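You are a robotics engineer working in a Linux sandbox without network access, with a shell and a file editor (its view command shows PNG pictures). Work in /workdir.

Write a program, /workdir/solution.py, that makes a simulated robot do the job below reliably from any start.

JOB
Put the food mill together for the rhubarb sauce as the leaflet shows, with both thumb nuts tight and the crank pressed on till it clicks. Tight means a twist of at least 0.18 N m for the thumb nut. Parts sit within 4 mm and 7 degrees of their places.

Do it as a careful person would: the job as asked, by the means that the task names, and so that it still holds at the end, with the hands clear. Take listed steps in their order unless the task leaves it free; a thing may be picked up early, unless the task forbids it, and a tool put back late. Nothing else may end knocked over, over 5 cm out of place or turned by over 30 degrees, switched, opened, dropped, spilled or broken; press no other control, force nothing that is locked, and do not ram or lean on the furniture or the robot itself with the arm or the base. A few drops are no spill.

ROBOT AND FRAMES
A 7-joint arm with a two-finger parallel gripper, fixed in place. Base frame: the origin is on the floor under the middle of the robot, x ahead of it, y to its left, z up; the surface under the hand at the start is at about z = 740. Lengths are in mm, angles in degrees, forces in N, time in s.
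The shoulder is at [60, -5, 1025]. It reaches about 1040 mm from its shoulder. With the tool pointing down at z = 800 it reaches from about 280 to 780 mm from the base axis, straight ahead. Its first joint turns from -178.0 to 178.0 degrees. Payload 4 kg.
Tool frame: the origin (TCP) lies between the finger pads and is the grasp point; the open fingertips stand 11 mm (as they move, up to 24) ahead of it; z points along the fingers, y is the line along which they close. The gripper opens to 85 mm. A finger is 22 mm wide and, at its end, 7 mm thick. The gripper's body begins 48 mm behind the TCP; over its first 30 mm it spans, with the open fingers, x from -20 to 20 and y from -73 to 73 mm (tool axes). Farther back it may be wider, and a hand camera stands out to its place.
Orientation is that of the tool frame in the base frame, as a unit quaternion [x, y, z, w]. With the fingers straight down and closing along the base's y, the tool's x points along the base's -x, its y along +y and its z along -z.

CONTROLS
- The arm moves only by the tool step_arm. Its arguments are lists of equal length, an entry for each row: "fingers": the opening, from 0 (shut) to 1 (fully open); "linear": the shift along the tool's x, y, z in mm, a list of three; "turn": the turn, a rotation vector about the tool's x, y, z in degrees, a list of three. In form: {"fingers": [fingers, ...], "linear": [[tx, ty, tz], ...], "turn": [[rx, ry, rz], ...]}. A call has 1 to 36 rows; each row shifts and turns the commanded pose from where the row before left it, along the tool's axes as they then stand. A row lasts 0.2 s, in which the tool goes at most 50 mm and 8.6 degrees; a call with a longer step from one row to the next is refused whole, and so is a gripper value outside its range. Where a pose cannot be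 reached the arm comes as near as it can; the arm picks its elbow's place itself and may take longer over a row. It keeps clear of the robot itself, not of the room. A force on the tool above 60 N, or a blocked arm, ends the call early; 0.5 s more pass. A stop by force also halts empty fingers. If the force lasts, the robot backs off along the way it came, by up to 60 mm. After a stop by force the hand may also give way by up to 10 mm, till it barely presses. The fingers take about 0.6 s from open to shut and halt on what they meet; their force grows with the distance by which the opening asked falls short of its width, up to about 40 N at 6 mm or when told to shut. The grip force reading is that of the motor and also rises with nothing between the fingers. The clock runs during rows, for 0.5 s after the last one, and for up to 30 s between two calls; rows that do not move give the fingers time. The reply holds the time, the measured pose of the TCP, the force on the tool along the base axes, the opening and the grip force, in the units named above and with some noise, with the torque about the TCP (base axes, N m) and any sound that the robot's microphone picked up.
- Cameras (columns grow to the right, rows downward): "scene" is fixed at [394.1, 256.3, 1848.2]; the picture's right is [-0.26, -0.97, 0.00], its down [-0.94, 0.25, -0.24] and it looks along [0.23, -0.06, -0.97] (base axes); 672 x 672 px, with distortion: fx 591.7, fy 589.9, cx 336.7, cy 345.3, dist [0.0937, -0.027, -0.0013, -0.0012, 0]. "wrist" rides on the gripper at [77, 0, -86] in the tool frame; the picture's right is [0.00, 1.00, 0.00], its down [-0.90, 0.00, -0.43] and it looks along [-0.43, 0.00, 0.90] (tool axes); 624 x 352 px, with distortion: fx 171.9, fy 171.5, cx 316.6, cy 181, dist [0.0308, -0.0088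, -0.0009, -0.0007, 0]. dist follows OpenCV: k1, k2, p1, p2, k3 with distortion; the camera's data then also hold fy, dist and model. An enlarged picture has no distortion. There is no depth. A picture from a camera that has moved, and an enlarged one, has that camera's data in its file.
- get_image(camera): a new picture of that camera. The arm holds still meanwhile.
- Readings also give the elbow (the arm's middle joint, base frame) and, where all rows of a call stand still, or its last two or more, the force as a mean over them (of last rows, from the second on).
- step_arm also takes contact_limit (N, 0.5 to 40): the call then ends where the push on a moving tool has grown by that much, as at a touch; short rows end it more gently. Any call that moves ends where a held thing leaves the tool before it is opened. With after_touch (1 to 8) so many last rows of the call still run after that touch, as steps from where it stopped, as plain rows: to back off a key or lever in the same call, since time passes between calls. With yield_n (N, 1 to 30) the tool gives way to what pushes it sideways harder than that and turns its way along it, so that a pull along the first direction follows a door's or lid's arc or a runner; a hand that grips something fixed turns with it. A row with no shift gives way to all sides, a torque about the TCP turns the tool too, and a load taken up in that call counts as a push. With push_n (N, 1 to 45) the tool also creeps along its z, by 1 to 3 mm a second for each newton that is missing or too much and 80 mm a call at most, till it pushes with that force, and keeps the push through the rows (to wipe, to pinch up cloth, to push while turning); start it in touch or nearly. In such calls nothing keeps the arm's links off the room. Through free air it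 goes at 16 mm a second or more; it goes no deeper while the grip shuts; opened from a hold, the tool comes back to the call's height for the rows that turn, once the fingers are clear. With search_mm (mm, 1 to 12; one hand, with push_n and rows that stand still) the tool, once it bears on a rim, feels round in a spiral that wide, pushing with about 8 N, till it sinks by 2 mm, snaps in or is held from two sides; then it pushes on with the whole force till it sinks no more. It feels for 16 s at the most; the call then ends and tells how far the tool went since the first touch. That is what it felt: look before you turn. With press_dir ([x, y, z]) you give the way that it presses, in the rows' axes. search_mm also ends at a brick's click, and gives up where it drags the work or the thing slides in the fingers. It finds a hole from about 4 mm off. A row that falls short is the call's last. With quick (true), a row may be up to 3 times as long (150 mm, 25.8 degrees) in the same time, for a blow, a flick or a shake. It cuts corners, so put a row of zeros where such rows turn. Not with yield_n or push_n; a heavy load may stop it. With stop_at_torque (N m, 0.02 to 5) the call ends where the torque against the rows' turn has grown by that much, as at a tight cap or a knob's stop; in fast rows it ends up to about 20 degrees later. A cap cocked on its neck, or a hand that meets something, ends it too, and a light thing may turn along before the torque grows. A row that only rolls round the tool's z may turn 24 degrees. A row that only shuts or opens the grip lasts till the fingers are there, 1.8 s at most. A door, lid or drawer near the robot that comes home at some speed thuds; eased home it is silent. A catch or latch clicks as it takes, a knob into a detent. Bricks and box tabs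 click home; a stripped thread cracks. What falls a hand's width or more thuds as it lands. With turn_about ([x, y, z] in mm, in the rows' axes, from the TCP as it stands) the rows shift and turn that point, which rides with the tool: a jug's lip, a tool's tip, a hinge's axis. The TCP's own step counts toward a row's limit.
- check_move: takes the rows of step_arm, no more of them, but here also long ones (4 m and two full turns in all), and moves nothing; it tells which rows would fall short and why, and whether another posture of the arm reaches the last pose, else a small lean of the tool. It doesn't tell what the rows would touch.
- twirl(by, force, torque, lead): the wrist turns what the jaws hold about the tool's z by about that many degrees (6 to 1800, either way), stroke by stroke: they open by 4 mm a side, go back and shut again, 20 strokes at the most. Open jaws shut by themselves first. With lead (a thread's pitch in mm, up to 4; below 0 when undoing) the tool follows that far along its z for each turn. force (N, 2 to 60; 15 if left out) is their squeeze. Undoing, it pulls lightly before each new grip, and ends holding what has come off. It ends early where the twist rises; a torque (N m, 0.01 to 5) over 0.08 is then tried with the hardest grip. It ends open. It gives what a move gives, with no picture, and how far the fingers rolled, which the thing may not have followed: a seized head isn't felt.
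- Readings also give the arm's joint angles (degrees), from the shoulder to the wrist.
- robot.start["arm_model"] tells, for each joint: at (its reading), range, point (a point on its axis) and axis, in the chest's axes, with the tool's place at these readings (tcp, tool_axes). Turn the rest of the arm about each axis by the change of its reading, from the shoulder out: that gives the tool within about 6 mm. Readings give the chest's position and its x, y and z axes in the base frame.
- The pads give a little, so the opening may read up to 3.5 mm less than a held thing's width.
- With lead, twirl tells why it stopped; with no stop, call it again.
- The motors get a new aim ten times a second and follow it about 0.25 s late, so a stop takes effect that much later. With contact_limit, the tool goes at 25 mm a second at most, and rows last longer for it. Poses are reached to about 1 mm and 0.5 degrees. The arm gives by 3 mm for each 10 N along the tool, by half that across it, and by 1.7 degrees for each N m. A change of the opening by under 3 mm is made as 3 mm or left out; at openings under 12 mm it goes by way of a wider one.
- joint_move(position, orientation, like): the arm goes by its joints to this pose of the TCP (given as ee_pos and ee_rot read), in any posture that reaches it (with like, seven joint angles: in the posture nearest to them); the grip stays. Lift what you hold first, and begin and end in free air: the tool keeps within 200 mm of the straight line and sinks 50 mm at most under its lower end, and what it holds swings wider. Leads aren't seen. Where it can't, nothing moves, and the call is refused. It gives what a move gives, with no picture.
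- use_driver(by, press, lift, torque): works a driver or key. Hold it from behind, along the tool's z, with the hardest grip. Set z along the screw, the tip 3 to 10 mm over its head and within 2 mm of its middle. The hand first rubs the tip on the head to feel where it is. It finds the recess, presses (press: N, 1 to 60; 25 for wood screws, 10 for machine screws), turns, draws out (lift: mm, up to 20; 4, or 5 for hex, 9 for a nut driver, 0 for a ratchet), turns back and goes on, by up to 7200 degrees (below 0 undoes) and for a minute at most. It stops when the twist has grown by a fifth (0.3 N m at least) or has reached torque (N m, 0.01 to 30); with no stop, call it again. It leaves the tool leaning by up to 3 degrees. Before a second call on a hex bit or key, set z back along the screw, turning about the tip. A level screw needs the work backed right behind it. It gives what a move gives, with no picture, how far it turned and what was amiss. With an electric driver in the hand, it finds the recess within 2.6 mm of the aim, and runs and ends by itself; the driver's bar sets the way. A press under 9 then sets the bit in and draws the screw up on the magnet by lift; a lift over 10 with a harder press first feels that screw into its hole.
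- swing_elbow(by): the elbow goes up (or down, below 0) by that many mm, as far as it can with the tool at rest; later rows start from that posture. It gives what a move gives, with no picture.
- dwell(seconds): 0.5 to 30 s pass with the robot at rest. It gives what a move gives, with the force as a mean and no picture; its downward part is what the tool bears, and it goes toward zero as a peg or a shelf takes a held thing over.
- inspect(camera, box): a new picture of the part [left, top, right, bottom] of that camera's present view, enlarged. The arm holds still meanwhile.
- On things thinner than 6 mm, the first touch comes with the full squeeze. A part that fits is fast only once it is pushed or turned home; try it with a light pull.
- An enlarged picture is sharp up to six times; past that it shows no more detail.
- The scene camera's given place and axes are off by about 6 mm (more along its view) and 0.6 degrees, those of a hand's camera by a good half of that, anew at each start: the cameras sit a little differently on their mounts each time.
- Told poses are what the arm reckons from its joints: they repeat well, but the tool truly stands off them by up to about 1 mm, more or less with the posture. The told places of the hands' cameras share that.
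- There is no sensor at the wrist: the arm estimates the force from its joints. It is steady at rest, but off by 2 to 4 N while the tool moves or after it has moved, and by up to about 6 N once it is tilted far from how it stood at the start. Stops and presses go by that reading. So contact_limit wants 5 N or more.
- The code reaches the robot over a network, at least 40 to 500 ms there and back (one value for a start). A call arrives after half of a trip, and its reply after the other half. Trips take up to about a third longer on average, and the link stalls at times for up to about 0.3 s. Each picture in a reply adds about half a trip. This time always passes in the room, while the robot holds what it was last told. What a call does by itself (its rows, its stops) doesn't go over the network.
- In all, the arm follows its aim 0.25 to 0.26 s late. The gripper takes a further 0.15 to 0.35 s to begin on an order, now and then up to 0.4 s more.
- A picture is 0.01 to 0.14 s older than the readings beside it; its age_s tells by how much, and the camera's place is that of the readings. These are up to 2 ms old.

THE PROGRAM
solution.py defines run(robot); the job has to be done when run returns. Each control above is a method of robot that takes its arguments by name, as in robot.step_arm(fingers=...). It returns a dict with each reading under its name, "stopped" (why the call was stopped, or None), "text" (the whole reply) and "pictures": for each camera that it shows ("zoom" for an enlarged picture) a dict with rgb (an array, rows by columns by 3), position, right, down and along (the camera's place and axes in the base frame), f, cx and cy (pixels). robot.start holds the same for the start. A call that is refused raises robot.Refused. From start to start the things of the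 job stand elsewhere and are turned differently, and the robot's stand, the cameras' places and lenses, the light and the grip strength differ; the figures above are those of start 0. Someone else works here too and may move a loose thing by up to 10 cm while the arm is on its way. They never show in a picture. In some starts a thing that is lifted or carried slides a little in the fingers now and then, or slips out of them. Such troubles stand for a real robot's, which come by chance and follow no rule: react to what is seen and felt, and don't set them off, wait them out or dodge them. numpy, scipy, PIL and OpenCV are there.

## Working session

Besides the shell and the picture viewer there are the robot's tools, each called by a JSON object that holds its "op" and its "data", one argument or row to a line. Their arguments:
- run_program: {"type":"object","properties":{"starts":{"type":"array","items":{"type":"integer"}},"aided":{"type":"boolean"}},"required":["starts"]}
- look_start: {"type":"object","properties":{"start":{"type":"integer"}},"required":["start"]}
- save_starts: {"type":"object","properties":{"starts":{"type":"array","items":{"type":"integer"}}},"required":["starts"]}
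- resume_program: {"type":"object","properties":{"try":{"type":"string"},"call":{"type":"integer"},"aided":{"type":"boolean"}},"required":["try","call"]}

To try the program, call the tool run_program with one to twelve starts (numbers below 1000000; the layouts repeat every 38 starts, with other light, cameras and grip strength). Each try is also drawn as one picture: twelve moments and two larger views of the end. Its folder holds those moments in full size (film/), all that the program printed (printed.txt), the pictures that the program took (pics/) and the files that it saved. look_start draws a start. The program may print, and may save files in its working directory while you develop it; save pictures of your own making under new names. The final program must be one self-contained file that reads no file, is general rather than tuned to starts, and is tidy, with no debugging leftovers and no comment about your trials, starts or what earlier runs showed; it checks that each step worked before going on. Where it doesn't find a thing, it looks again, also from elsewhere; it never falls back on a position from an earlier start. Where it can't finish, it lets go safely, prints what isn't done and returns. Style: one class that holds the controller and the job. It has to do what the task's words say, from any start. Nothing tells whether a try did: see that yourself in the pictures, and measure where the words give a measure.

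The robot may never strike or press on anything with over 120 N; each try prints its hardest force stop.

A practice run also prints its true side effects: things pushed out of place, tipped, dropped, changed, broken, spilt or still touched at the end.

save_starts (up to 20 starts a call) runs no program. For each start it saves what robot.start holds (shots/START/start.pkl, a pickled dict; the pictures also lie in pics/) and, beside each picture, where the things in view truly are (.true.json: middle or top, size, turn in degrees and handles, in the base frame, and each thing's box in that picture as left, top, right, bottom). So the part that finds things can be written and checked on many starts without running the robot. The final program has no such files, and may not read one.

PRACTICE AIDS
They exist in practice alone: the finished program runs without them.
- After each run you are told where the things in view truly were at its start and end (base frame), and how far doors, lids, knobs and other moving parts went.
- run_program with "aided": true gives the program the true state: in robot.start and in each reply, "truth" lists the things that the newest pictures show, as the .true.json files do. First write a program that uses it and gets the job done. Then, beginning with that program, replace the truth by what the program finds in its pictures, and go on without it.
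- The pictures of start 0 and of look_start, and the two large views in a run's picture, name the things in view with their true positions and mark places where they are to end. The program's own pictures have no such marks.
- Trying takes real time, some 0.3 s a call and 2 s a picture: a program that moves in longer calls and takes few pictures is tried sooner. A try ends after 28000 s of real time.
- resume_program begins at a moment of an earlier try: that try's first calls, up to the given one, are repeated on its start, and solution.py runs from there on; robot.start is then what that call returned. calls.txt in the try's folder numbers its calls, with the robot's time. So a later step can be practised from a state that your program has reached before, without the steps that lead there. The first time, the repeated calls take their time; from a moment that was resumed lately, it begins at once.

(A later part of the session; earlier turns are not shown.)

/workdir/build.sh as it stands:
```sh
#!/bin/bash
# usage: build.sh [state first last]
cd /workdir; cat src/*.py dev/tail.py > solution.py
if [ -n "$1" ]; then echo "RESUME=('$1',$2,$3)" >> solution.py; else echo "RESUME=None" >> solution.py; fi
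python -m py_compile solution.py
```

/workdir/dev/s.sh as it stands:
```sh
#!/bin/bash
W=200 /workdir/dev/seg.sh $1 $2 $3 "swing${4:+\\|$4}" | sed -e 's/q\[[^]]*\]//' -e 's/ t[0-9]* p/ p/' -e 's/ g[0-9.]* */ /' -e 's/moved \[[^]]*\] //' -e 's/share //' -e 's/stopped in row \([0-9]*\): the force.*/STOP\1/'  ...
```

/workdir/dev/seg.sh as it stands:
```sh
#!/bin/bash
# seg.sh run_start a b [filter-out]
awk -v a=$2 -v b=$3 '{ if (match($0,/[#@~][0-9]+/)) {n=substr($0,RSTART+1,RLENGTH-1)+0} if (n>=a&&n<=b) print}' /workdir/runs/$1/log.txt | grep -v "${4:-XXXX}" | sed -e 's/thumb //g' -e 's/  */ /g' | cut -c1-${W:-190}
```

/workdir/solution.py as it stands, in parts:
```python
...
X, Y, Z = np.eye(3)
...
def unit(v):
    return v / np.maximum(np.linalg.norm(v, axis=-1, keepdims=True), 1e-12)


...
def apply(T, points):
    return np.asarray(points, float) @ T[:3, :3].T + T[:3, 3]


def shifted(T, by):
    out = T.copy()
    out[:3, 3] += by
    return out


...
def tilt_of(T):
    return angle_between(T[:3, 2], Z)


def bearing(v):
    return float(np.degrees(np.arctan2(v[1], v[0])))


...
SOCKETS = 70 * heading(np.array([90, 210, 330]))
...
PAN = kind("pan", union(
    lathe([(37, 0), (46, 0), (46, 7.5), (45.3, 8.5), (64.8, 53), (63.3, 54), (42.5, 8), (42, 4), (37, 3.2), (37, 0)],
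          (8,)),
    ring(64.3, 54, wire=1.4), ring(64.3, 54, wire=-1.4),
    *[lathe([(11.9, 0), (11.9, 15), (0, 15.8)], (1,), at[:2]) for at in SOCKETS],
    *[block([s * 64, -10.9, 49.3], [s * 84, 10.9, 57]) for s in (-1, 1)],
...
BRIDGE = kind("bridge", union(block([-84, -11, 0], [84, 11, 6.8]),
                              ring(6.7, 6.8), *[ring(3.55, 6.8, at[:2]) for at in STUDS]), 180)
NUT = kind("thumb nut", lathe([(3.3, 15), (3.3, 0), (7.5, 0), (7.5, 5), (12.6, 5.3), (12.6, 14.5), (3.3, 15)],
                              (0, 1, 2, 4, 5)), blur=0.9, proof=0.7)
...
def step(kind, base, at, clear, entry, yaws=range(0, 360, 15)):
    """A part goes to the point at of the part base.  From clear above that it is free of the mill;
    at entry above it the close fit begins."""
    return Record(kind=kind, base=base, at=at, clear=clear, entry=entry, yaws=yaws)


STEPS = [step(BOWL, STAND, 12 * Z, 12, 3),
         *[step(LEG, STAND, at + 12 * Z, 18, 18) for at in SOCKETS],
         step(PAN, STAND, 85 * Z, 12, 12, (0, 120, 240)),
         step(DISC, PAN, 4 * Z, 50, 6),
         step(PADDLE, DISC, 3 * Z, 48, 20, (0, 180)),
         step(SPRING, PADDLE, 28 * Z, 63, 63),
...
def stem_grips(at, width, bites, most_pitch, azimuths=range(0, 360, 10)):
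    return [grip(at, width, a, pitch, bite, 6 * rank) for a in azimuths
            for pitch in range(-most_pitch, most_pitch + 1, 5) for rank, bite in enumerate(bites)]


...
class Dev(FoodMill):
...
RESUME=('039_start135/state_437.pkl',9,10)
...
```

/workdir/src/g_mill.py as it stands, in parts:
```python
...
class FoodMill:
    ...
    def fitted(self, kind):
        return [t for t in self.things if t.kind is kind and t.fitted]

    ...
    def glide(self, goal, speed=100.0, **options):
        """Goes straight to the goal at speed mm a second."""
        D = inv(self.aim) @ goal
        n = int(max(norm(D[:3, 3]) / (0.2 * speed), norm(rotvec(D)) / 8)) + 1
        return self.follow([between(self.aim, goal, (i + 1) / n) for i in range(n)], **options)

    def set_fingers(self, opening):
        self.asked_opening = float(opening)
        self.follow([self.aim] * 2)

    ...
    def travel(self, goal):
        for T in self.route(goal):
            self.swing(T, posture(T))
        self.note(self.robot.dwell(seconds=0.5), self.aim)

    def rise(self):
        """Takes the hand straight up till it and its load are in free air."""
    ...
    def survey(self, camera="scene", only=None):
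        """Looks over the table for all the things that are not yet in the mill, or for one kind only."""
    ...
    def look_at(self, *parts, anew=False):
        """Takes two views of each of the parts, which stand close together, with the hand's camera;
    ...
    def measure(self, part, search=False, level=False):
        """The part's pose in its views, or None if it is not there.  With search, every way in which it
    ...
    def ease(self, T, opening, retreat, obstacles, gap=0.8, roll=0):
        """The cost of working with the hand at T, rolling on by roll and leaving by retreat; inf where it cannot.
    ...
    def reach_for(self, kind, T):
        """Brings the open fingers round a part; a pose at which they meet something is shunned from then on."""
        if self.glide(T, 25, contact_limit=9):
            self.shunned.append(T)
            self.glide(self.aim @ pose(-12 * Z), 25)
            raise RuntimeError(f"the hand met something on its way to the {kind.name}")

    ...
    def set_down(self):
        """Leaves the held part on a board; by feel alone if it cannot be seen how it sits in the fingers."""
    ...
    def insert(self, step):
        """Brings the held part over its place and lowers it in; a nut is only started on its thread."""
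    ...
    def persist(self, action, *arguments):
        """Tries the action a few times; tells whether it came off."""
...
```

View /workdir/dev/o.png

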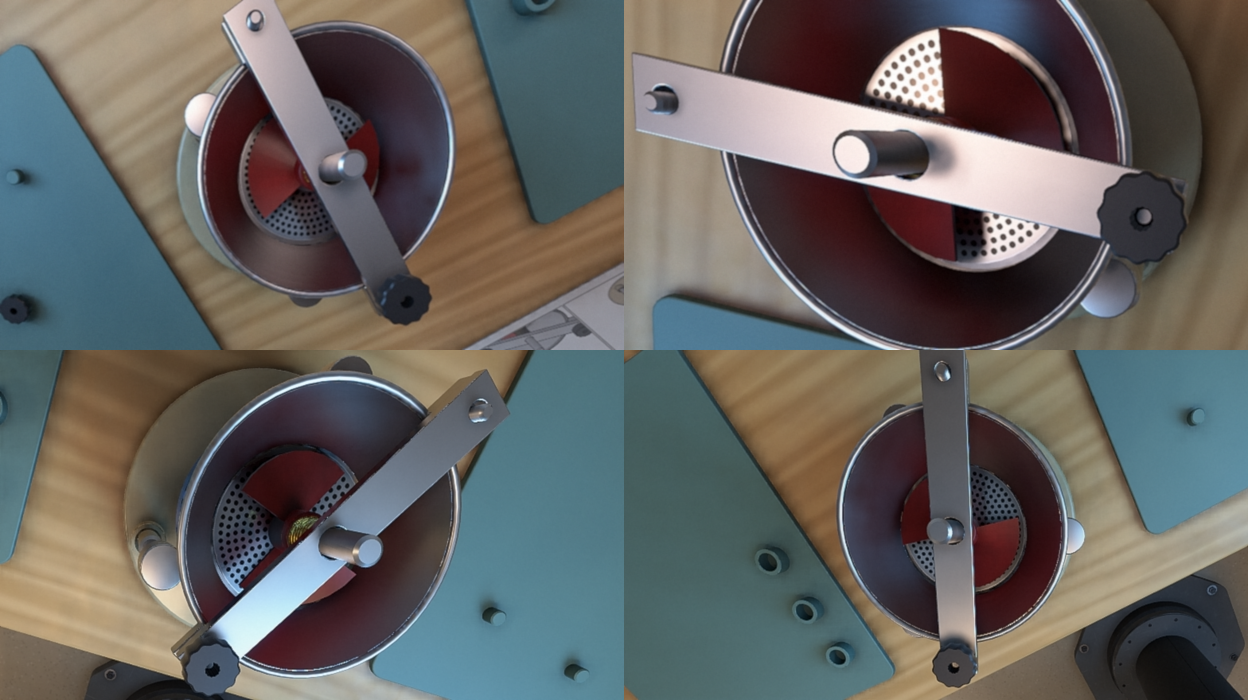

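```bash
cd /workdir && python - <<'E'
import sys,re
sys.path.insert(0,'/workdir/dev'); from ed import Ed
with Ed('src/g_mill.py') as e:
    e('''        kind = step.kind
        if self.held and self.held.tries > (kind is not NUT):
            self.set_down()
''','''        kind = step.kind
''')
    e('''        if lost:
            self.survey()
''','''        if lost:
            self.survey()
        if self.held and self.held.tries > (self.held.kind is not NUT):
            self.set_down()
        if not self.held and self.fitted(BRIDGE):
            self.reseat_pan()
''')
    e('''    def recover(self):
        """Frees the hand after something went wrong, and looks where things are if a part was lost."""''','''    def reseat_pan(self):
        """A jolt can leave the pan perched on the top of a leg; pushed toward that leg by the shaft, it drops back."""
        pan = self.fitted(PAN)[0]
        for beyond in (0, 2, 4):
            self.look_at(pan)
            T = self.measure(pan, search=True)
            if T is None or not 4 < tilt_of(T) < 10:
                return
            way, obstacles = unit((max(apply(T, SOCKETS), key=Z.dot) - T[:3, 3]) * [1, 1, 0]), self.obstacles()
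            grips = stem_grips(apply(T, 88 * Z) + 9 * way, 40, [8], 30, [bearing(way) - 90, bearing(way) + 90])
            start = min((g.G for g in grips), key=lambda P: self.ease(P, 40, 30 * Z, obstacles))
            self.set_fingers(40)
            self.travel(shifted(start, 30 * Z))
            self.reach_for(PAN, start)
            self.glide(shifted(start, (23 + beyond) * way), 8, contact_limit=8)
            self.glide(shifted(start, 10 * way), 8)
            self.rise()

    def recover(self):
        """Frees the hand after something went wrong, looks where things are if a part was lost,
        and gives up a hold that has not worked."""''')
E
./build.sh 039_start129/state_751.pkl 10 11
cat >> solution.py <<'E'
def run(robot):
    m=Dev(robot,RESUME[0]); m.persist(m.recover)
    for st in STEPS[RESUME[1]:RESUME[2]]:
        if not m.persist(m.do_step,st): break
E
grep -n "^==\|Setback" runs/033_start121/log.txt | tail -22 | head -8
```

```text
305:== begin 8 bridge call 408 rt 779 cpu 58
340:== begin 9 thumb nut call 451 rt 855 cpu 60
380:Setback: the thumb nut slid in the fingers on its way
382:== begin 9 thumb nut call 498 rt 923 cpu 63
550:== begin 10 thumb nut call 661 rt 1392 cpu 70
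625:Setback: the mill is not to be seen on its stand
627:== begin 10 thumb nut call 801 rt 1636 cpu 108
649:Setback: the mill is not to be seen on its stand
```

{"op": "resume_program", "data": {
  "try": "039_start129",
  "call": 751,
  "aided": true
}}

```text
start 129: the program ran to its end; ended at 1774 s after 184 calls; force stops 0; side effects: none; picture: runs/045_start129/film.png
truly, at the start (base frame, mm): mill stand middle [572.0, 134.0, 755.0], turned 3.0 degrees; mill leg middle [452.0, 327.0, 790.0], turned 92.0 degrees; mill leg middle [502.0, 329.0, 790.0], turned 92.0 degrees; mill leg middle [552.0, 330.0, 790.0], turned 92.0 degrees; sauce bowl middle [428.0, 455.0, 771.0], turned 171.0 degrees; mill pan middle [639.0, 507.0, 784.0], turned -48.0 degrees; sieve disc middle [584.0, -139.0, 759.0], turned 93.0 degrees; mill paddle middle [403.0, 4.0, 793.0], turned 52.0 degrees; mill spring middle [384.0, -227.0, 751.0], turned -52.0 degrees; mill bridge middle [670.0, -120.0, 759.0], turned -90.0 degrees; thumb nut middle [581.0, -263.0, 751.0], turned -8.0 degrees; thumb nut middle [468.0, -262.0, 752.0], turned -70.0 degrees; mill crank middle [648.0, -247.0, 760.0], turned -164.0 degrees; mill pan board middle [559.0, 430.0, 751.0], turned -88.0 degrees
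truly, at the end (base frame, mm): mill stand middle [572.0, 134.0, 755.0], turned 3.0 degrees; mill leg middle [568.0, 205.0, 794.0], turned -163.0 degrees; mill leg middle [514.0, 97.0, 795.0], turned 178.0 degrees; sauce bowl middle [573.0, 135.0, 775.0], turned 162.0 degrees; mill pan middle [571.0, 143.0, 861.0], turned 3.0 degrees; sieve disc middle [570.0, 136.0, 841.0], turned -180.0 degrees; mill paddle middle [570.0, 136.0, 878.0], turned 6.0 degrees; mill bridge middle [571.0, 136.0, 886.0], turned -177.0 degrees; thumb nut middle [646.0, 138.0, 898.0], turned 38.0 degrees; thumb nut middle [498.0, 131.0, 897.0], turned 130.0 degrees; mill crank middle [648.0, -247.0, 760.0], turned -164.0 degrees; mill parts board middle [550.0, -120.0, 750.0], turned -90.0 degrees; mill pan board middle [559.0, 431.0, 751.0], turned -88.0 degrees
```

```bash
cd /workdir && W=150 dev/s.sh 045_start129 751 800 | head -40; sed -i "s#^RESUME=.*#RESUME=('033_start121/state_801.pkl',10,11)#" solution.py
```

```text
 #752 rise p[498.1,131.1,988.8] F[-2.2,-0.2,-1.0] w23.5 
@756 hold nut 0.86 at [ 551.4 -120.4 795.8] tilt 0.2 yaw 0.2 err [ 0.4 0.6 -0.2] ttilt 2 tyaw 68
 ih [ 0.13 0.01 -0.41 -0.02 0.3 -0.04] pitch 0 bite 6 lean 0
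 #757 set_down p[551.1,-120.4,779.6] F[-0.9,0.3,1.0] w23.5 cont=7
 #758 set_down p[551.1,-120.5,776.1] F[-2.1,1.3,2.9] w23.5 cont=7
 #759 set_fingers p[550.6,-120.4,775.0] F[-1.4,1.5,0.8] w36.7 
 #760 rise p[550.9,-119.6,806.8] F[-0.5,1.0,-0.2] w36.7 
 ~763 truth new mill leg [634.0, 102.0, 795.0] -142.0 1
 ~763 truth new mill leg [566.0, 206.0, 795.0] -172.0 5
 ~763 truth new mill spring [560.0, 142.0, 874.0] -146.0 6
 ~763 truth new nut [551.0, -121.0, 756.0] 68.0 0
@766 measure pan 0.63 at [562.7 139.1 863.4] tilt 6.0 yaw 3.0 err [ 0.3 0.1 -1.1] ttilt 6 tyaw 3
 #767 set_fingers p[577.5,54.1,1025.7] F[-1.1,1.4,1.1] w39.7 
 #770 reach_for p[566.1,137.6,929.1] F[-1.6,0.5,1.2] w39.7 cont=9
 #771 reseat_pan p[586.4,126.7,929.7] F[-2.2,1.3,-0.8] w40.0 cont=8
 #772 reseat_pan p[575.1,132.9,929.0] F[-1.8,-0.7,0.3] w39.7 
 #773 rise p[574.7,133.1,961.6] F[-2.2,0.1,-0.5] w39.7 
 ~776 truth new mill pan [572.0, 143.0, 861.0] 3.0 0
 ~776 truth new sieve disc [570.0, 135.0, 840.0] -180.0 0
 ~776 truth new mill paddle [571.0, 135.0, 878.0] 7.0 0
 ~776 truth new mill spring [570.0, 136.0, 871.0] -143.0 0
 ~776 truth new mill bridge [572.0, 135.0, 886.0] -177.0 0
 ~776 truth new nut [646.0, 138.0, 897.0] 38.0 0
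@779 measure pan 0.73 at [571.8 134.8 861.8] tilt 1.8 yaw 3.0 err [-0.6 0.8 0.7] ttilt 0 tyaw 3
== begin 10 nut call 779 rt 175 cpu 18
@787 measure bridge 0.78 at [571.9 135.6 884.7] tilt 0.0 yaw 3.0 err [-0.1 0.6 -1.3] ttilt 0 tyaw -177
@787 measure paddle 0.89 at [571.2 135.7 877.2] tilt 0.0 yaw 6.6 err [ 0.2 0.7 -0.8] ttilt 0 tyaw 7
@793 measure nut 0.84 at [ 551.2 -121.1 755.7] tilt 1.4 yaw -1.6 err [ 0.2 -0.1 -0.3] ttilt 0 tyaw 68
 #794 set_fingers p[516.2,-158.8,850.8] F[-0.2,2.0,0.6] w39.7 
 #798 reach_for p[551.1,-121.1,775.8] F[-2.2,0.3,0.7] w39.7 cont=9
 #799 set_fingers p[551.1,-121.2,776.1] F[-2.2,0.1,0.9] w24.0 
@799 pre nut 0.85 at [ 551.3 -121. 755.7] tilt 0.0 yaw -91.6 err [ 0.3 0. -0.3] ttilt 0 tyaw 68
 #800 rise p[551.7,-120.9,807.5] F[-1.5,1.1,-0.8] w24.0 
```

{"op": "resume_program", "data": {
  "try": "033_start121",
  "call": 801,
  "aided": true
}}

```text
start 121: the program ran to its end; ended at 1651 s after 232 calls; force stops 0; side effects: none; picture: runs/046_start121/film.png
truly, at the start (base frame, mm): mill stand middle [526.0, 146.0, 755.0], turned 29.0 degrees; mill leg middle [489.0, 330.0, 790.0], turned 87.0 degrees; mill leg middle [539.0, 327.0, 790.0], turned 87.0 degrees; mill leg middle [589.0, 324.0, 790.0], turned 87.0 degrees; sauce bowl middle [506.0, 497.0, 771.0], turned -112.0 degrees; mill pan middle [695.0, 492.0, 784.0], turned 120.0 degrees; sieve disc middle [526.0, -245.0, 759.0], turned 32.0 degrees; mill paddle middle [483.0, -32.0, 794.0], turned -95.0 degrees; mill spring middle [551.0, -161.0, 759.0], turned 85.0 degrees; mill bridge middle [720.0, -120.0, 759.0], turned -90.0 degrees; thumb nut middle [448.0, -116.0, 755.0], turned -17.0 degrees; thumb nut middle [631.0, -164.0, 756.0],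 turned 87.0 degrees; mill crank middle [743.0, 18.0, 755.0], turned 136.0 degrees; mill parts board middle [600.0, -120.0, 750.0], turned -90.0 degrees
truly, at the end (base frame, mm): mill stand middle [526.0, 146.0, 755.0], turned 29.0 degrees; mill leg middle [492.0, 207.0, 794.0], turned -142.0 degrees; mill leg middle [490.0, 86.0, 794.0], turned -151.0 degrees; sauce bowl middle [528.0, 146.0, 775.0], turned 100.0 degrees; mill pan middle [522.0, 138.0, 861.0], turned 149.0 degrees; sieve disc middle [526.0, 144.0, 840.0], turned -61.0 degrees; mill paddle middle [527.0, 144.0, 877.0], turned 154.0 degrees; mill bridge middle [527.0, 145.0, 886.0], turned 149.0 degrees; thumb nut middle [463.0, 184.0, 897.0], turned -51.0 degrees; thumb nut middle [589.0, 107.0, 897.0], turned -55.0 degrees; mill crank middle [743.0, 18.0, 755.0], turned 136.0 degrees; mill parts board middle [600.0, -120.0, 750.0], turned -90.0 degrees; mill pan board middle [605.0, 423.0, 751.0], turned -93.0 degrees; food mill leaflet middle [924.0, 105.0, 873.0], turned -89.0 degrees
```

```bash
cd /workdir && grep -h "measure pan\|reseat\| tug \|Setback" runs/046_start121/log.txt runs/045_start129/log.txt | cut -c1-170; cat dev/stat.py | head -40
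```

```text
@809 measure pan share 0.65 at [530.2 138.1 863.1] tilt 6.4 yaw 150.2 moved [9.5 6.5]  err [ 0.7  0.3 -1.3] ttilt 6 tyaw 150
  #814 reseat_pan t1261 p[517.5,160.9,929.1] F[0.0,-2.7,0.3] w40.0 g0.4 q[19,30,-1,89,0,62,10] cont=8
  #815 reseat_pan t1263 p[524.5,149.8,929.3] F[-0.8,-0.8,-0.2] w39.6 g0.1 q[17,30,0,88,0,62,12]
@822 measure pan share 0.75 at [527.7 146.2 859.7] tilt 1.3 yaw 149.4 moved [2.7 1.3]  err [ 1.1  0.4 -1.1] ttilt 0 tyaw 149
@924 tug 0.90 [0.9 2.2 4.4] [('idge', [529.0, 146.0, 889.0], 2), (' nut', [591.0, 109.0, 907.0], 2)]
@766 measure pan share 0.63 at [562.7 139.1 863.4] tilt 6.0 yaw 3.0 moved [10.6  6. ]  err [ 0.3  0.1 -1.1] ttilt 6 tyaw 3
  #771 reseat_pan t1445 p[586.4,126.7,929.7] F[-2.2,1.3,-0.8] w40.0 g0.2 q[14,37,0,76,0,67,50] cont=8
  #772 reseat_pan t1448 p[575.1,132.9,929.0] F[-1.8,-0.7,0.3] w39.7 g0.0 q[14,36,0,78,0,66,49]
@779 measure pan share 0.73 at [571.8 134.8 861.8] tilt 1.8 yaw 3.0 moved [1.5 1.8]  err [-0.6  0.8  0.7] ttilt 0 tyaw 3
@816 tug 0.95 [0.2 1.4 3.3] [('idge', [570.0, 136.0, 888.0], 1), (' nut', [497.0, 132.0, 907.0], 1)]
import re,glob,sys,numpy as np,collections
C=collections.defaultdict(list)
for f in sorted(glob.glob(f'runs/{sys.argv[1]}_start*/log.txt')):
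    row=''
    for l in open(f):
        if l.startswith('@E lifted'): row+='L'
        m=re.match(r'@E (\d+) (\w) creep(\S+) .*off \[(\S+) (\S+)\] z(\S+)/(\S+) w(\S+)/(\S+) stud \[(\S+) (\S+)\] rel \[(\S+) (\S+)\] z(\d+) t(\d+) bz(\d+) bt(\d+)',l)
        if not m: continue
        v=[float(x) for x in m.groups()[2:]]; creep,ox,oy,z,F,w0,w1,sx,sy,rx,ry,nz,nt,bz,bt=v
        bad=np.hypot(rx,ry)>2.3 or nz>904 or bt>1
        C[m[2]].append((bad,np.hypot(sx,sy),np.hypot(ox,oy),z,F,nz))
        row+=m[2] if bad else '.'
        if bad: print(f[14:17],l[3:].strip())
    print(f[14:17],row)
for k,v in C.items():
    v=np.array(v); print(k,len(v),'bad',v[:,0].sum(),'stud>2.5',(v[:,1]>2.5).sum(),'mean',v[:,1:].mean(0).round(2))
```

```bash
cd /workdir && sed -i 's/            self.look_at(pan)$/            self.look_at(pan, anew=True)/' src/g_mill.py && ./build.sh && awk 'length>120{print FILENAME": "FNR}' src/*.py
```

```text
(no output)
```

{"op": "run_program", "data": {
  "starts": [141,152,153,154,155,156,157,158,159,160,161,162],
  "aided": true
}}

```text
start 141: the program ran to its end; ended at 2568 s after 1406 calls; force stops 0; side effects: none; picture: runs/047_start141/film.png
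truly, at the start (base frame, mm): mill stand middle [724.0, 244.0, 755.0], turned 3.0 degrees; mill leg middle [520.0, 435.0, 790.0], turned 84.0 degrees; mill leg middle [570.0, 430.0, 790.0], turned 84.0 degrees; mill leg middle [619.0, 425.0, 790.0], turned 84.0 degrees; sauce bowl middle [539.0, 587.0, 771.0], turned 4.0 degrees; mill pan middle [743.0, 642.0, 784.0], turned 95.0 degrees; sieve disc middle [680.0, 65.0, 759.0], turned 90.0 degrees; mill paddle middle [490.0, 133.0, 792.0], turned -62.0 degrees; mill spring middle [813.0, -170.0, 751.0], turned 157.0 degrees; mill bridge middle [770.0, -5.0, 759.0], turned -90.0 degrees; thumb nut middle [547.0, -166.0, 748.0], turned -85.0 degrees; thumb nut middle [488.0, -85.0, 751.0], turned 168.0 degrees; mill crank middle [690.0, -34.0, 760.0], turned -157.0 degrees; mill parts board middle [650.0, -5.0, 750.0], turned -90.0 degrees
truly, at the end (base frame, mm): mill stand middle [724.0, 244.0, 755.0], turned 3.0 degrees; mill leg middle [720.0, 314.0, 794.0], turned 47.0 degrees; mill leg middle [666.0, 205.0, 794.0], turned -177.0 degrees; sauce bowl middle [724.0, 243.0, 775.0], turned -101.0 degrees; mill pan middle [723.0, 252.0, 861.0], turned 3.0 degrees; sieve disc middle [722.0, 243.0, 840.0], turned 30.0 degrees; mill paddle middle [723.0, 243.0, 877.0], turned -175.0 degrees; mill spring middle [722.0, 243.0, 871.0], turned 156.0 degrees; mill bridge middle [723.0, 243.0, 886.0], turned -177.0 degrees; thumb nut middle [650.0, 239.0, 897.0], turned 129.0 degrees; thumb nut middle [797.0, 248.0, 897.0], turned -116.0 degrees; mill crank middle [745.0, 244.0, 928.0], turned 3.0 degrees
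517 Setback: the thumb nut is no longer where it was
763 Setback: stopped in row 14: the held thing left the tool; the commanded pose is now the me
836 Setback: the thumb nut slid in the fingers on its way
1025 Setback: the held thing left the tool; the commanded pose is now the measured one
1232 Setback: no way to take hold of the crank
1406 The food mill is put together.

start 152: the program ran to its end; ended at 1574 s after 915 calls; force stops 0; side effects: none; picture: runs/047_start152/film.png
truly, at the start (base frame, mm): mill stand middle [734.0, 162.0, 755.0], turned -92.0 degrees; mill leg middle [526.0, 347.0, 790.0], turned 84.0 degrees; mill leg middle [576.0, 342.0, 790.0], turned 84.0 degrees; mill leg middle [626.0, 337.0, 790.0], turned 84.0 degrees; sauce bowl middle [517.0, 523.0, 771.0], turned 29.0 degrees; mill pan middle [759.0, 547.0, 784.0], turned 53.0 degrees; sieve disc middle [690.0, -50.0, 759.0], turned 91.0 degrees; mill paddle middle [554.0, -12.0, 793.0], turned 118.0 degrees; mill spring middle [608.0, -191.0, 759.0], turned 10.0 degrees; mill bridge middle [780.0, -118.0, 759.0], turned -89.0 degrees; thumb nut middle [604.0, -243.0, 756.0], turned -78.0 degrees; thumb nut middle [744.0, -269.0, 752.0], turned 175.0 degrees; mill crank middle [532.0, -276.0, 757.0], turned -179.0 degrees; mill parts board middle [660.0, -120.0, 750.0], turned -89.0 degrees
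truly, at the end (base frame, mm): mill stand middle [734.0, 162.0, 755.0], turned -92.0 degrees; mill leg middle [697.0, 102.0, 794.0], turned -161.0 degrees; mill leg middle [700.0, 223.0, 794.0], turned -166.0 degrees; sauce bowl middle [734.0, 162.0, 775.0], turned -105.0 degrees; mill pan middle [729.0, 170.0, 861.0], turned 28.0 degrees; sieve disc middle [734.0, 163.0, 840.0], turned 99.0 degrees; mill paddle middle [735.0, 163.0, 877.0], turned -154.0 degrees; mill spring middle [736.0, 164.0, 871.0], turned 98.0 degrees; mill bridge middle [734.0, 162.0, 886.0], turned 28.0 degrees; thumb nut middle [799.0, 197.0, 897.0], turned 60.0 degrees; thumb nut middle [668.0, 127.0, 897.0], turned -69.0 degrees; mill crank middle [754.0, 174.0, 928.0], turned 29.0 degrees
915 The food mill is put together.

start 153: the program ran to its end; ended at 2637 s after 1524 calls; force stops 0; side effects: none; picture: runs/047_start153/film.png
truly, at the start (base frame, mm): mill stand middle [624.0, 215.0, 755.0], turned 95.0 degrees; mill leg middle [544.0, 389.0, 790.0], turned 95.0 degrees; mill leg middle [594.0, 393.0, 790.0], turned 95.0 degrees; mill leg middle [644.0, 398.0, 790.0], turned 95.0 degrees; sauce bowl middle [524.0, 546.0, 771.0], turned 170.0 degrees; mill pan middle [713.0, 589.0, 784.0], turned 11.0 degrees; sieve disc middle [681.0, -218.0, 758.0], turned -178.0 degrees; mill paddle middle [515.0, 61.0, 793.0], turned 0.0 degrees; mill spring middle [569.0, -201.0, 759.0], turned -95.0 degrees; mill bridge middle [770.0, -70.0, 759.0], turned -90.0 degrees; thumb nut middle [610.0, -193.0, 756.0], turned -108.0 degrees; thumb nut middle [585.0, -141.0, 756.0], turned -119.0 degrees; mill crank middle [484.0, -101.0, 756.0], turned 89.0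 degrees; mill parts board middle [650.0, -70.0, 750.0], turned -90.0 degrees
truly, at the end (base frame, mm): mill stand middle [624.0, 215.0, 755.0], turned 95.0 degrees; mill leg middle [555.0, 208.0, 794.0], turned 9.0 degrees; mill leg middle [653.0, 278.0, 794.0], turned 125.0 degrees; sauce bowl middle [624.0, 213.0, 775.0], turned 83.0 degrees; mill pan middle [616.0, 214.0, 861.0], turned 95.0 degrees; sieve disc middle [624.0, 215.0, 840.0], turned 94.0 degrees; mill paddle middle [624.0, 214.0, 877.0], turned 96.0 degrees; mill spring middle [624.0, 215.0, 871.0], turned -48.0 degrees; mill bridge middle [625.0, 214.0, 886.0], turned -84.0 degrees; thumb nut middle [617.0, 288.0, 897.0], turned -138.0 degrees; thumb nut middle [631.0, 141.0, 897.0], turned -150.0 degrees; mill crank middle [622.0, 236.0, 928.0], turned 95.0 degrees
215 Setback: stopped in row 5: the held thing left the tool; the commanded pose is now the mea
320 Setback: the leg did not go in
480 Setback: the leg is nowhere to be seen
546 Setback: the leg is no longer where it was
590 Setback: the leg is no longer where it was
733 Setback: the leg is nowhere to be seen
984 Setback: the spring is not in the fingers
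1524 The food mill is put together.

start 154: the program ran to its end; ended at 1829 s after 1064 calls; force stops 0; side effects: none; picture: runs/047_start154/film.png
truly, at the start (base frame, mm): mill stand middle [692.0, 153.0, 755.0], turned -166.0 degrees; mill leg middle [543.0, 373.0, 790.0], turned 86.0 degrees; mill leg middle [592.0, 370.0, 790.0], turned 86.0 degrees; mill leg middle [642.0, 367.0, 790.0], turned 86.0 degrees; sauce bowl middle [531.0, 518.0, 771.0], turned -89.0 degrees; mill pan middle [709.0, 544.0, 784.0], turned -157.0 degrees; sieve disc middle [680.0, -50.0, 759.0], turned 90.0 degrees; mill paddle middle [531.0, -23.0, 793.0], turned -13.0 degrees; mill spring middle [467.0, -125.0, 749.0], turned -99.0 degrees; mill bridge middle [770.0, -120.0, 759.0], turned -90.0 degrees; thumb nut middle [538.0, -268.0, 748.0], turned 121.0 degrees; thumb nut middle [562.0, -189.0, 756.0], turned -13.0 degrees; mill crank middle [672.0, -231.0, 760.0], turned -107.0 degrees; mill pan board middle [659.0, 466.0, 751.0], turned -94.0 degrees
truly, at the end (base frame, mm): mill stand middle [692.0, 153.0, 755.0], turned -166.0 degrees; mill leg middle [742.0, 202.0, 794.0], turned -66.0 degrees; mill leg middle [625.0, 172.0, 794.0], turned -7.0 degrees; mill leg middle [710.0, 85.0, 794.0], turned -71.0 degrees; sauce bowl middle [693.0, 153.0, 775.0], turned 140.0 degrees; mill pan middle [695.0, 144.0, 861.0], turned -166.0 degrees; sieve disc middle [692.0, 152.0, 840.0], turned 11.0 degrees; mill paddle middle [693.0, 152.0, 878.0], turned 18.0 degrees; mill spring middle [692.0, 152.0, 871.0], turned -2.0 degrees; mill bridge middle [693.0, 152.0, 886.0], turned -166.0 degrees; thumb nut middle [764.0, 171.0, 897.0], turned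 -31.0 degrees; thumb nut middle [621.0, 134.0, 897.0], turned -22.0 degrees; mill crank middle [671.0, 147.0, 928.0], turned -167.0 degrees
342 Setback: stopped in row 4: the held thing left the tool; the commanded pose is now the mea
748 Setback: the thumb nut slid in the fingers on its way
941 Setback: stopped in row 4: the held thing left the tool; the commanded pose is now the mea
1064 The food mill is put together.

start 155: the program ran to its end; ended at 1600 s after 953 calls; force stops 0; side effects: none; picture: runs/047_start155/film.png
truly, at the start (base frame, mm): mill stand middle [630.0, 151.0, 755.0], turned 3.0 degrees; mill leg middle [454.0, 320.0, 790.0], turned 87.0 degrees; mill leg middle [504.0, 317.0, 790.0], turned 87.0 degrees; mill leg middle [554.0, 314.0, 790.0], turned 87.0 degrees; sauce bowl middle [464.0, 484.0, 771.0], turned -16.0 degrees; mill pan middle [666.0, 495.0, 784.0], turned 133.0 degrees; sieve disc middle [580.0, -50.0, 759.0], turned 90.0 degrees; mill paddle middle [415.0, -33.0, 793.0], turned -7.0 degrees; mill spring middle [635.0, -241.0, 759.0], turned -173.0 degrees; mill bridge middle [670.0, -120.0, 759.0], turned -90.0 degrees; thumb nut middle [620.0, -150.0, 756.0], turned 131.0 degrees; thumb nut middle [386.0, -112.0, 749.0], turned 176.0 degrees; mill crank middle [501.0, -145.0, 760.0], turned -51.0 degrees; mill pan board middle [570.0, 413.0, 751.0], turned -93.0 degrees
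truly, at the end (base frame, mm): mill stand middle [630.0, 151.0, 755.0], turned 3.0 degrees; mill leg middle [626.0, 221.0, 794.0], turned -160.0 degrees; mill leg middle [571.0, 113.0, 794.0], turned -177.0 degrees; sauce bowl middle [630.0, 150.0, 775.0], turned -127.0 degrees; mill pan middle [629.0, 160.0, 861.0], turned 3.0 degrees; sieve disc middle [629.0, 152.0, 840.0], turned -178.0 degrees; mill paddle middle [629.0, 152.0, 878.0], turned 179.0 degrees; mill spring middle [629.0, 152.0, 871.0], turned -87.0 degrees; mill bridge middle [630.0, 152.0, 886.0], turned -177.0 degrees; thumb nut middle [703.0, 155.0, 897.0], turned -141.0 degrees; thumb nut middle [556.0, 147.0, 897.0], turned 84.0 degrees; mill crank middle [607.0, 151.0, 928.0], turned -177.0 degrees
372 Setback: the spring is no longer where it was
837 Setback: stopped in row 14: the held thing left the tool; the commanded pose is now the me
953 The food mill is put together.

start 156: the program ran to its end; ended at 1593 s after 862 calls; force stops 0; side effects: none; picture: runs/047_start156/film.png
truly, at the start (base frame, mm): mill stand middle [443.0, 270.0, 755.0], turned -2.0 degrees; mill leg middle [392.0, 428.0, 790.0], turned 89.0 degrees; mill leg middle [442.0, 427.0, 790.0], turned 89.0 degrees; mill leg middle [492.0, 425.0, 790.0], turned 89.0 degrees; sauce bowl middle [413.0, 601.0, 771.0], turned 83.0 degrees; mill pan middle [617.0, 620.0, 784.0], turned -144.0 degrees; sieve disc middle [513.0, 96.0, 759.0], turned 129.0 degrees; mill paddle middle [373.0, 78.0, 793.0], turned 125.0 degrees; mill spring middle [629.0, 114.0, 759.0], turned -115.0 degrees; mill bridge middle [622.0, -18.0, 759.0], turned -88.0 degrees; thumb nut middle [509.0, -150.0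, 756.0], turned 54.0 degrees; thumb nut middle [490.0, -52.0, 756.0], turned 59.0 degrees; mill crank middle [339.0, -56.0, 756.0], turned 62.0 degrees; mill parts board middle [502.0, -22.0, 750.0], turned -88.0 degrees
truly, at the end (base frame, mm): mill stand middle [443.0, 270.0, 755.0], turned -2.0 degrees; mill leg middle [382.0, 236.0, 794.0], turned 19.0 degrees; mill leg middle [445.0, 340.0, 794.0], turned 18.0 degrees; sauce bowl middle [444.0, 270.0, 775.0], turned -63.0 degrees; mill pan middle [451.0, 266.0, 861.0], turned -121.0 degrees; sieve disc middle [443.0, 270.0, 840.0], turned 104.0 degrees; mill paddle middle [443.0, 270.0, 877.0], turned 62.0 degrees; mill spring middle [442.0, 271.0, 871.0], turned -145.0 degrees; mill bridge middle [443.0, 271.0, 886.0], turned -121.0 degrees; thumb nut middle [405.0, 207.0, 897.0], turned -10.0 degrees; thumb nut middle [482.0, 334.0, 897.0], turned 73.0 degrees; mill crank middle [454.0, 289.0, 928.0], turned 60.0 degrees
614 Setback: the thumb nut slid in the fingers as it was lifted
862 The food mill is put together.

start 157: the program ran to its end; ended at 1521 s after 925 calls; force stops 0; side effects: none; picture: runs/047_start157/film.png
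truly, at the start (base frame, mm): mill stand middle [546.0, 133.0, 755.0], turned -9.0 degrees; mill leg middle [458.0, 318.0, 790.0], turned 98.0 degrees; mill leg middle [508.0, 325.0, 790.0], turned 98.0 degrees; mill leg middle [557.0, 331.0, 790.0], turned 98.0 degrees; sauce bowl middle [427.0, 454.0, 771.0], turned 117.0 degrees; mill pan middle [660.0, 540.0, 784.0], turned -144.0 degrees; sieve disc middle [552.0, -35.0, 759.0], turned 168.0 degrees; mill paddle middle [385.0, -70.0, 788.0], turned 17.0 degrees; mill spring middle [413.0, -205.0, 759.0], turned -41.0 degrees; mill bridge middle [684.0, -121.0, 759.0], turned -89.0 degrees; thumb nut middle [534.0, -267.0, 751.0], turned -120.0 degrees; thumb nut middle [591.0, -113.0, 756.0], turned -68.0 degrees; mill crank middle [611.0, -275.0, 751.0], turned 17.0 degrees; mill parts board middle [564.0, -124.0, 750.0], turned -89.0 degrees
truly, at the end (base frame, mm): mill stand middle [546.0, 133.0, 755.0], turned -9.0 degrees; mill leg middle [481.0, 107.0, 794.0], turned 8.0 degrees; mill leg middle [556.0, 202.0, 794.0], turned 10.0 degrees; sauce bowl middle [545.0, 133.0, 775.0], turned 69.0 degrees; mill pan middle [553.0, 128.0, 861.0], turned -128.0 degrees; sieve disc middle [546.0, 133.0, 840.0], turned 133.0 degrees; mill paddle middle [547.0, 133.0, 878.0], turned 52.0 degrees; mill spring middle [548.0, 132.0, 871.0], turned -88.0 degrees; mill bridge middle [547.0, 134.0, 886.0], turned -128.0 degrees; thumb nut middle [592.0, 192.0, 897.0], turned 177.0 degrees; thumb nut middle [501.0, 76.0, 897.0], turned -119.0 degrees; mill crank middle [561.0, 150.0, 928.0], turned 51.0 degrees
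90 Setback: the bowl is no longer where it was
925 The food mill is put together.

start 158: the program ran to its end; ended at 1703 s after 898 calls; force stops 0; side effects: none; picture: runs/047_start158/film.png
truly, at the start (base frame, mm): mill stand middle [583.0, 104.0, 755.0], turned -97.0 degrees; mill leg middle [481.0, 275.0, 790.0], turned 94.0 degrees; mill leg middle [531.0, 279.0, 790.0], turned 94.0 degrees; mill leg middle [581.0, 282.0, 790.0], turned 94.0 degrees; sauce bowl middle [436.0, 408.0, 771.0], turned 40.0 degrees; mill pan middle [678.0, 378.0, 784.0], turned 100.0 degrees; sieve disc middle [594.0, -60.0, 759.0], turned 162.0 degrees; mill paddle middle [543.0, -268.0, 793.0], turned 95.0 degrees; mill spring middle [464.0, -109.0, 759.0], turned 62.0 degrees; mill bridge middle [720.0, -170.0, 759.0], turned -90.0 degrees; thumb nut middle [458.0, -292.0, 755.0], turned 65.0 degrees; thumb nut middle [620.0, -318.0, 748.0], turned -65.0 degrees; mill crank middle [604.0, -186.0, 760.0], turned -148.0 degrees; mill pan board middle [584.0, 383.0, 751.0], turned -86.0 degrees
truly, at the end (base frame, mm): mill stand middle [583.0, 104.0, 755.0], turned -97.0 degrees; mill leg middle [541.0, 48.0, 794.0], turned -146.0 degrees; mill leg middle [555.0, 168.0, 794.0], turned -147.0 degrees; sauce bowl middle [583.0, 104.0, 775.0], turned 1.0 degrees; mill pan middle [579.0, 112.0, 861.0], turned 23.0 degrees; sieve disc middle [583.0, 104.0, 840.0], turned -80.0 degrees; mill paddle middle [583.0, 105.0, 878.0], turned -152.0 degrees; mill spring middle [583.0, 106.0, 871.0], turned 179.0 degrees; mill bridge middle [582.0, 105.0, 886.0], turned -157.0 degrees; thumb nut middle [650.0, 133.0, 897.0], turned 29.0 degrees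; thumb nut middle [514.0, 75.0, 897.0], turned -167.0 degrees; mill crank middle [603.0, 114.0, 928.0], turned 23.0 degrees
490 Setback: the thumb nut did not go in
898 The food mill is put together.

start 159: the program ran to its end; ended at 1682 s after 873 calls; force stops 0; side effects: none; picture: runs/047_start159/film.png
truly, at the start (base frame, mm): mill stand middle [526.0, 146.0, 755.0], turned 29.0 degrees; mill leg middle [489.0, 330.0, 790.0], turned 87.0 degrees; mill leg middle [539.0, 327.0, 790.0], turned 87.0 degrees; mill leg middle [589.0, 324.0, 790.0], turned 87.0 degrees; sauce bowl middle [506.0, 497.0, 771.0], turned -112.0 degrees; mill pan middle [695.0, 492.0, 784.0], turned 120.0 degrees; sieve disc middle [526.0, -245.0, 759.0], turned 32.0 degrees; mill paddle middle [483.0, -32.0, 794.0], turned -95.0 degrees; mill spring middle [551.0, -161.0, 759.0], turned 85.0 degrees; mill bridge middle [720.0, -120.0, 759.0], turned -90.0 degrees; thumb nut middle [448.0, -116.0, 755.0], turned -17.0 degrees; thumb nut middle [631.0, -164.0, 756.0], turned 87.0 degrees; mill crank middle [743.0, 18.0, 755.0], turned 136.0 degrees; mill pan board middle [605.0, 423.0, 751.0], turned -93.0 degrees
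truly, at the end (base frame, mm): mill stand middle [526.0, 146.0, 755.0], turned 29.0 degrees; mill leg middle [492.0, 207.0, 794.0], turned -164.0 degrees; mill leg middle [490.0, 86.0, 794.0], turned -150.0 degrees; sauce bowl middle [527.0, 147.0, 775.0], turned -50.0 degrees; mill pan middle [522.0, 138.0, 861.0], turned 149.0 degrees; sieve disc middle [527.0, 146.0, 840.0], turned -66.0 degrees; mill paddle middle [527.0, 147.0, 877.0], turned 149.0 degrees; mill spring middle [527.0, 147.0, 871.0], turned -8.0 degrees; mill bridge middle [526.0, 146.0, 886.0], turned 149.0 degrees; thumb nut middle [463.0, 184.0, 897.0], turned 29.0 degrees; thumb nut middle [589.0, 107.0, 897.0], turned 35.0 degrees; mill crank middle [545.0, 135.0, 928.0], turned -31.0 degrees
873 The food mill is put together.

start 160: the program ran to its end; ended at 1464 s after 848 calls; force stops 0; side effects: none; picture: runs/047_start160/film.png
truly, at the start (base frame, mm): mill stand middle [713.0, 97.0, 755.0], turned -163.0 degrees; mill leg middle [534.0, 274.0, 790.0], turned 89.0 degrees; mill leg middle [584.0, 273.0, 790.0], turned 89.0 degrees; mill leg middle [634.0, 272.0, 790.0], turned 89.0 degrees; sauce bowl middle [539.0, 362.0, 771.0], turned 67.0 degrees; mill pan middle [754.0, 448.0, 784.0], turned 155.0 degrees; sieve disc middle [680.0, -100.0, 759.0], turned 90.0 degrees; mill paddle middle [542.0, -81.0, 793.0], turned -171.0 degrees; mill spring middle [713.0, -183.0, 759.0], turned -80.0 degrees; mill bridge middle [770.0, -170.0, 759.0], turned -90.0 degrees; thumb nut middle [722.0, -301.0, 756.0], turned 88.0 degrees; thumb nut middle [650.0, -314.0, 749.0], turned 35.0 degrees; mill crank middle [632.0, -194.0, 760.0], turned 38.0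 degrees; mill parts board middle [650.0, -170.0, 750.0], turned -90.0 degrees
truly, at the end (base frame, mm): mill stand middle [713.0, 97.0, 755.0], turned -163.0 degrees; mill leg middle [645.0, 112.0, 794.0], turned -23.0 degrees; mill leg middle [734.0, 30.0, 794.0], turned -17.0 degrees; mill leg middle [761.0, 148.0, 794.0], turned 168.0 degrees; sauce bowl middle [714.0, 98.0, 775.0], turned -66.0 degrees; mill pan middle [705.0, 99.0, 861.0], turned 77.0 degrees; sieve disc middle [714.0, 98.0, 840.0], turned -17.0 degrees; mill paddle middle [714.0, 98.0, 878.0], turned -104.0 degrees; mill spring middle [714.0, 98.0, 871.0], turned -175.0 degrees; mill bridge middle [714.0, 97.0, 886.0], turned 77.0 degrees; thumb nut middle [697.0, 25.0, 897.0], turned 68.0 degrees; thumb nut middle [730.0, 169.0, 897.0], turned 125.0 degrees; mill crank middle [720.0, 119.0, 928.0], turned 75.0 degrees
848 The food mill is put together.

start 161: the program ran to its end; ended at 1507 s after 902 calls; force stops 0; side effects: none; picture: runs/047_start161/film.png
truly, at the start (base frame, mm): mill stand middle [516.0, 94.0, 755.0], turned 83.0 degrees; mill leg middle [408.0, 306.0, 790.0], turned 96.0 degrees; mill leg middle [458.0, 311.0, 790.0], turned 96.0 degrees; mill leg middle [508.0, 316.0, 790.0], turned 96.0 degrees; sauce bowl middle [377.0, 490.0, 771.0], turned 79.0 degrees; mill pan middle [597.0, 441.0, 784.0], turned -167.0 degrees; sieve disc middle [533.0, -195.0, 759.0], turned 104.0 degrees; mill paddle middle [363.0, -89.0, 793.0], turned 94.0 degrees; mill spring middle [340.0, -295.0, 749.0], turned -89.0 degrees; mill bridge middle [636.0, -189.0, 759.0], turned -89.0 degrees; thumb nut middle [353.0, -211.0, 751.0], turned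 -33.0 degrees; thumb nut middle [419.0, -230.0, 756.0], turned 155.0 degrees; mill crank middle [568.0, -302.0, 759.0], turned 139.0 degrees; mill parts board middle [516.0, -191.0, 750.0], turned -89.0 degrees
truly, at the end (base frame, mm): mill stand middle [516.0, 94.0, 755.0], turned 82.0 degrees; mill leg middle [446.0, 103.0, 794.0], turned -4.0 degrees; mill leg middle [558.0, 150.0, 794.0], turned 10.0 degrees; sauce bowl middle [516.0, 94.0, 775.0], turned 24.0 degrees; mill pan middle [507.0, 95.0, 861.0], turned 83.0 degrees; sieve disc middle [516.0, 93.0, 840.0], turned 5.0 degrees; mill paddle middle [516.0, 94.0, 877.0], turned 81.0 degrees; mill spring middle [516.0, 93.0, 871.0], turned -155.0 degrees; mill bridge middle [515.0, 94.0, 886.0], turned -98.0 degrees; thumb nut middle [506.0, 21.0, 897.0], turned -155.0 degrees; thumb nut middle [525.0, 167.0, 897.0], turned 36.0 degrees; mill crank middle [519.0, 116.0, 928.0], turned 82.0 degrees
902 The food mill is put together.

start 162: the program ran to its end; ended at 2080 s after 1029 calls; force stops 0; side effects: none; picture: runs/047_start162/film.png
truly, at the start (base frame, mm): mill stand middle [703.0, 200.0, 755.0], turned -75.0 degrees; mill leg middle [541.0, 406.0, 790.0], turned 89.0 degrees; mill leg middle [591.0, 405.0, 790.0], turned 89.0 degrees; mill leg middle [641.0, 404.0, 790.0], turned 89.0 degrees; sauce bowl middle [503.0, 553.0, 771.0], turned -60.0 degrees; mill pan middle [734.0, 525.0, 784.0], turned 78.0 degrees; sieve disc middle [640.0, -65.0, 759.0], turned 177.0 degrees; mill paddle middle [507.0, 3.0, 793.0], turned -156.0 degrees; mill spring middle [645.0, -187.0, 759.0], turned 94.0 degrees; mill bridge middle [775.0, -69.0, 759.0], turned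 -89.0 degrees; thumb nut middle [669.0, 49.0, 755.0], turned -52.0 degrees; thumb nut middle [581.0, -200.0, 756.0], turned -133.0 degrees; mill crank middle [593.0, 23.0, 760.0], turned -93.0 degrees; mill parts board middle [655.0, -72.0, 750.0], turned -89.0 degrees
truly, at the end (base frame, mm): mill stand middle [703.0, 201.0, 755.0], turned -76.0 degrees; mill leg middle [654.0, 250.0, 794.0], turned -128.0 degrees; mill leg middle [685.0, 133.0, 794.0], turned 7.0 degrees; sauce bowl middle [704.0, 200.0, 775.0], turned -176.0 degrees; mill pan middle [697.0, 207.0, 861.0], turned 45.0 degrees; sieve disc middle [702.0, 200.0, 840.0], turned 81.0 degrees; mill paddle middle [702.0, 200.0, 877.0], turned -148.0 degrees; mill spring middle [702.0, 200.0, 871.0], turned 104.0 degrees; mill bridge middle [704.0, 200.0, 886.0], turned 45.0 degrees; thumb nut middle [756.0, 252.0, 897.0], turned -104.0 degrees; thumb nut middle [651.0, 149.0, 897.0], turned -51.0 degrees; mill crank middle [719.0, 215.0, 928.0], turned 43.0 degrees
653 Setback: the thumb nut did not go in
710 Setback: the thumb nut did not go in
1029 The food mill is put together.
```

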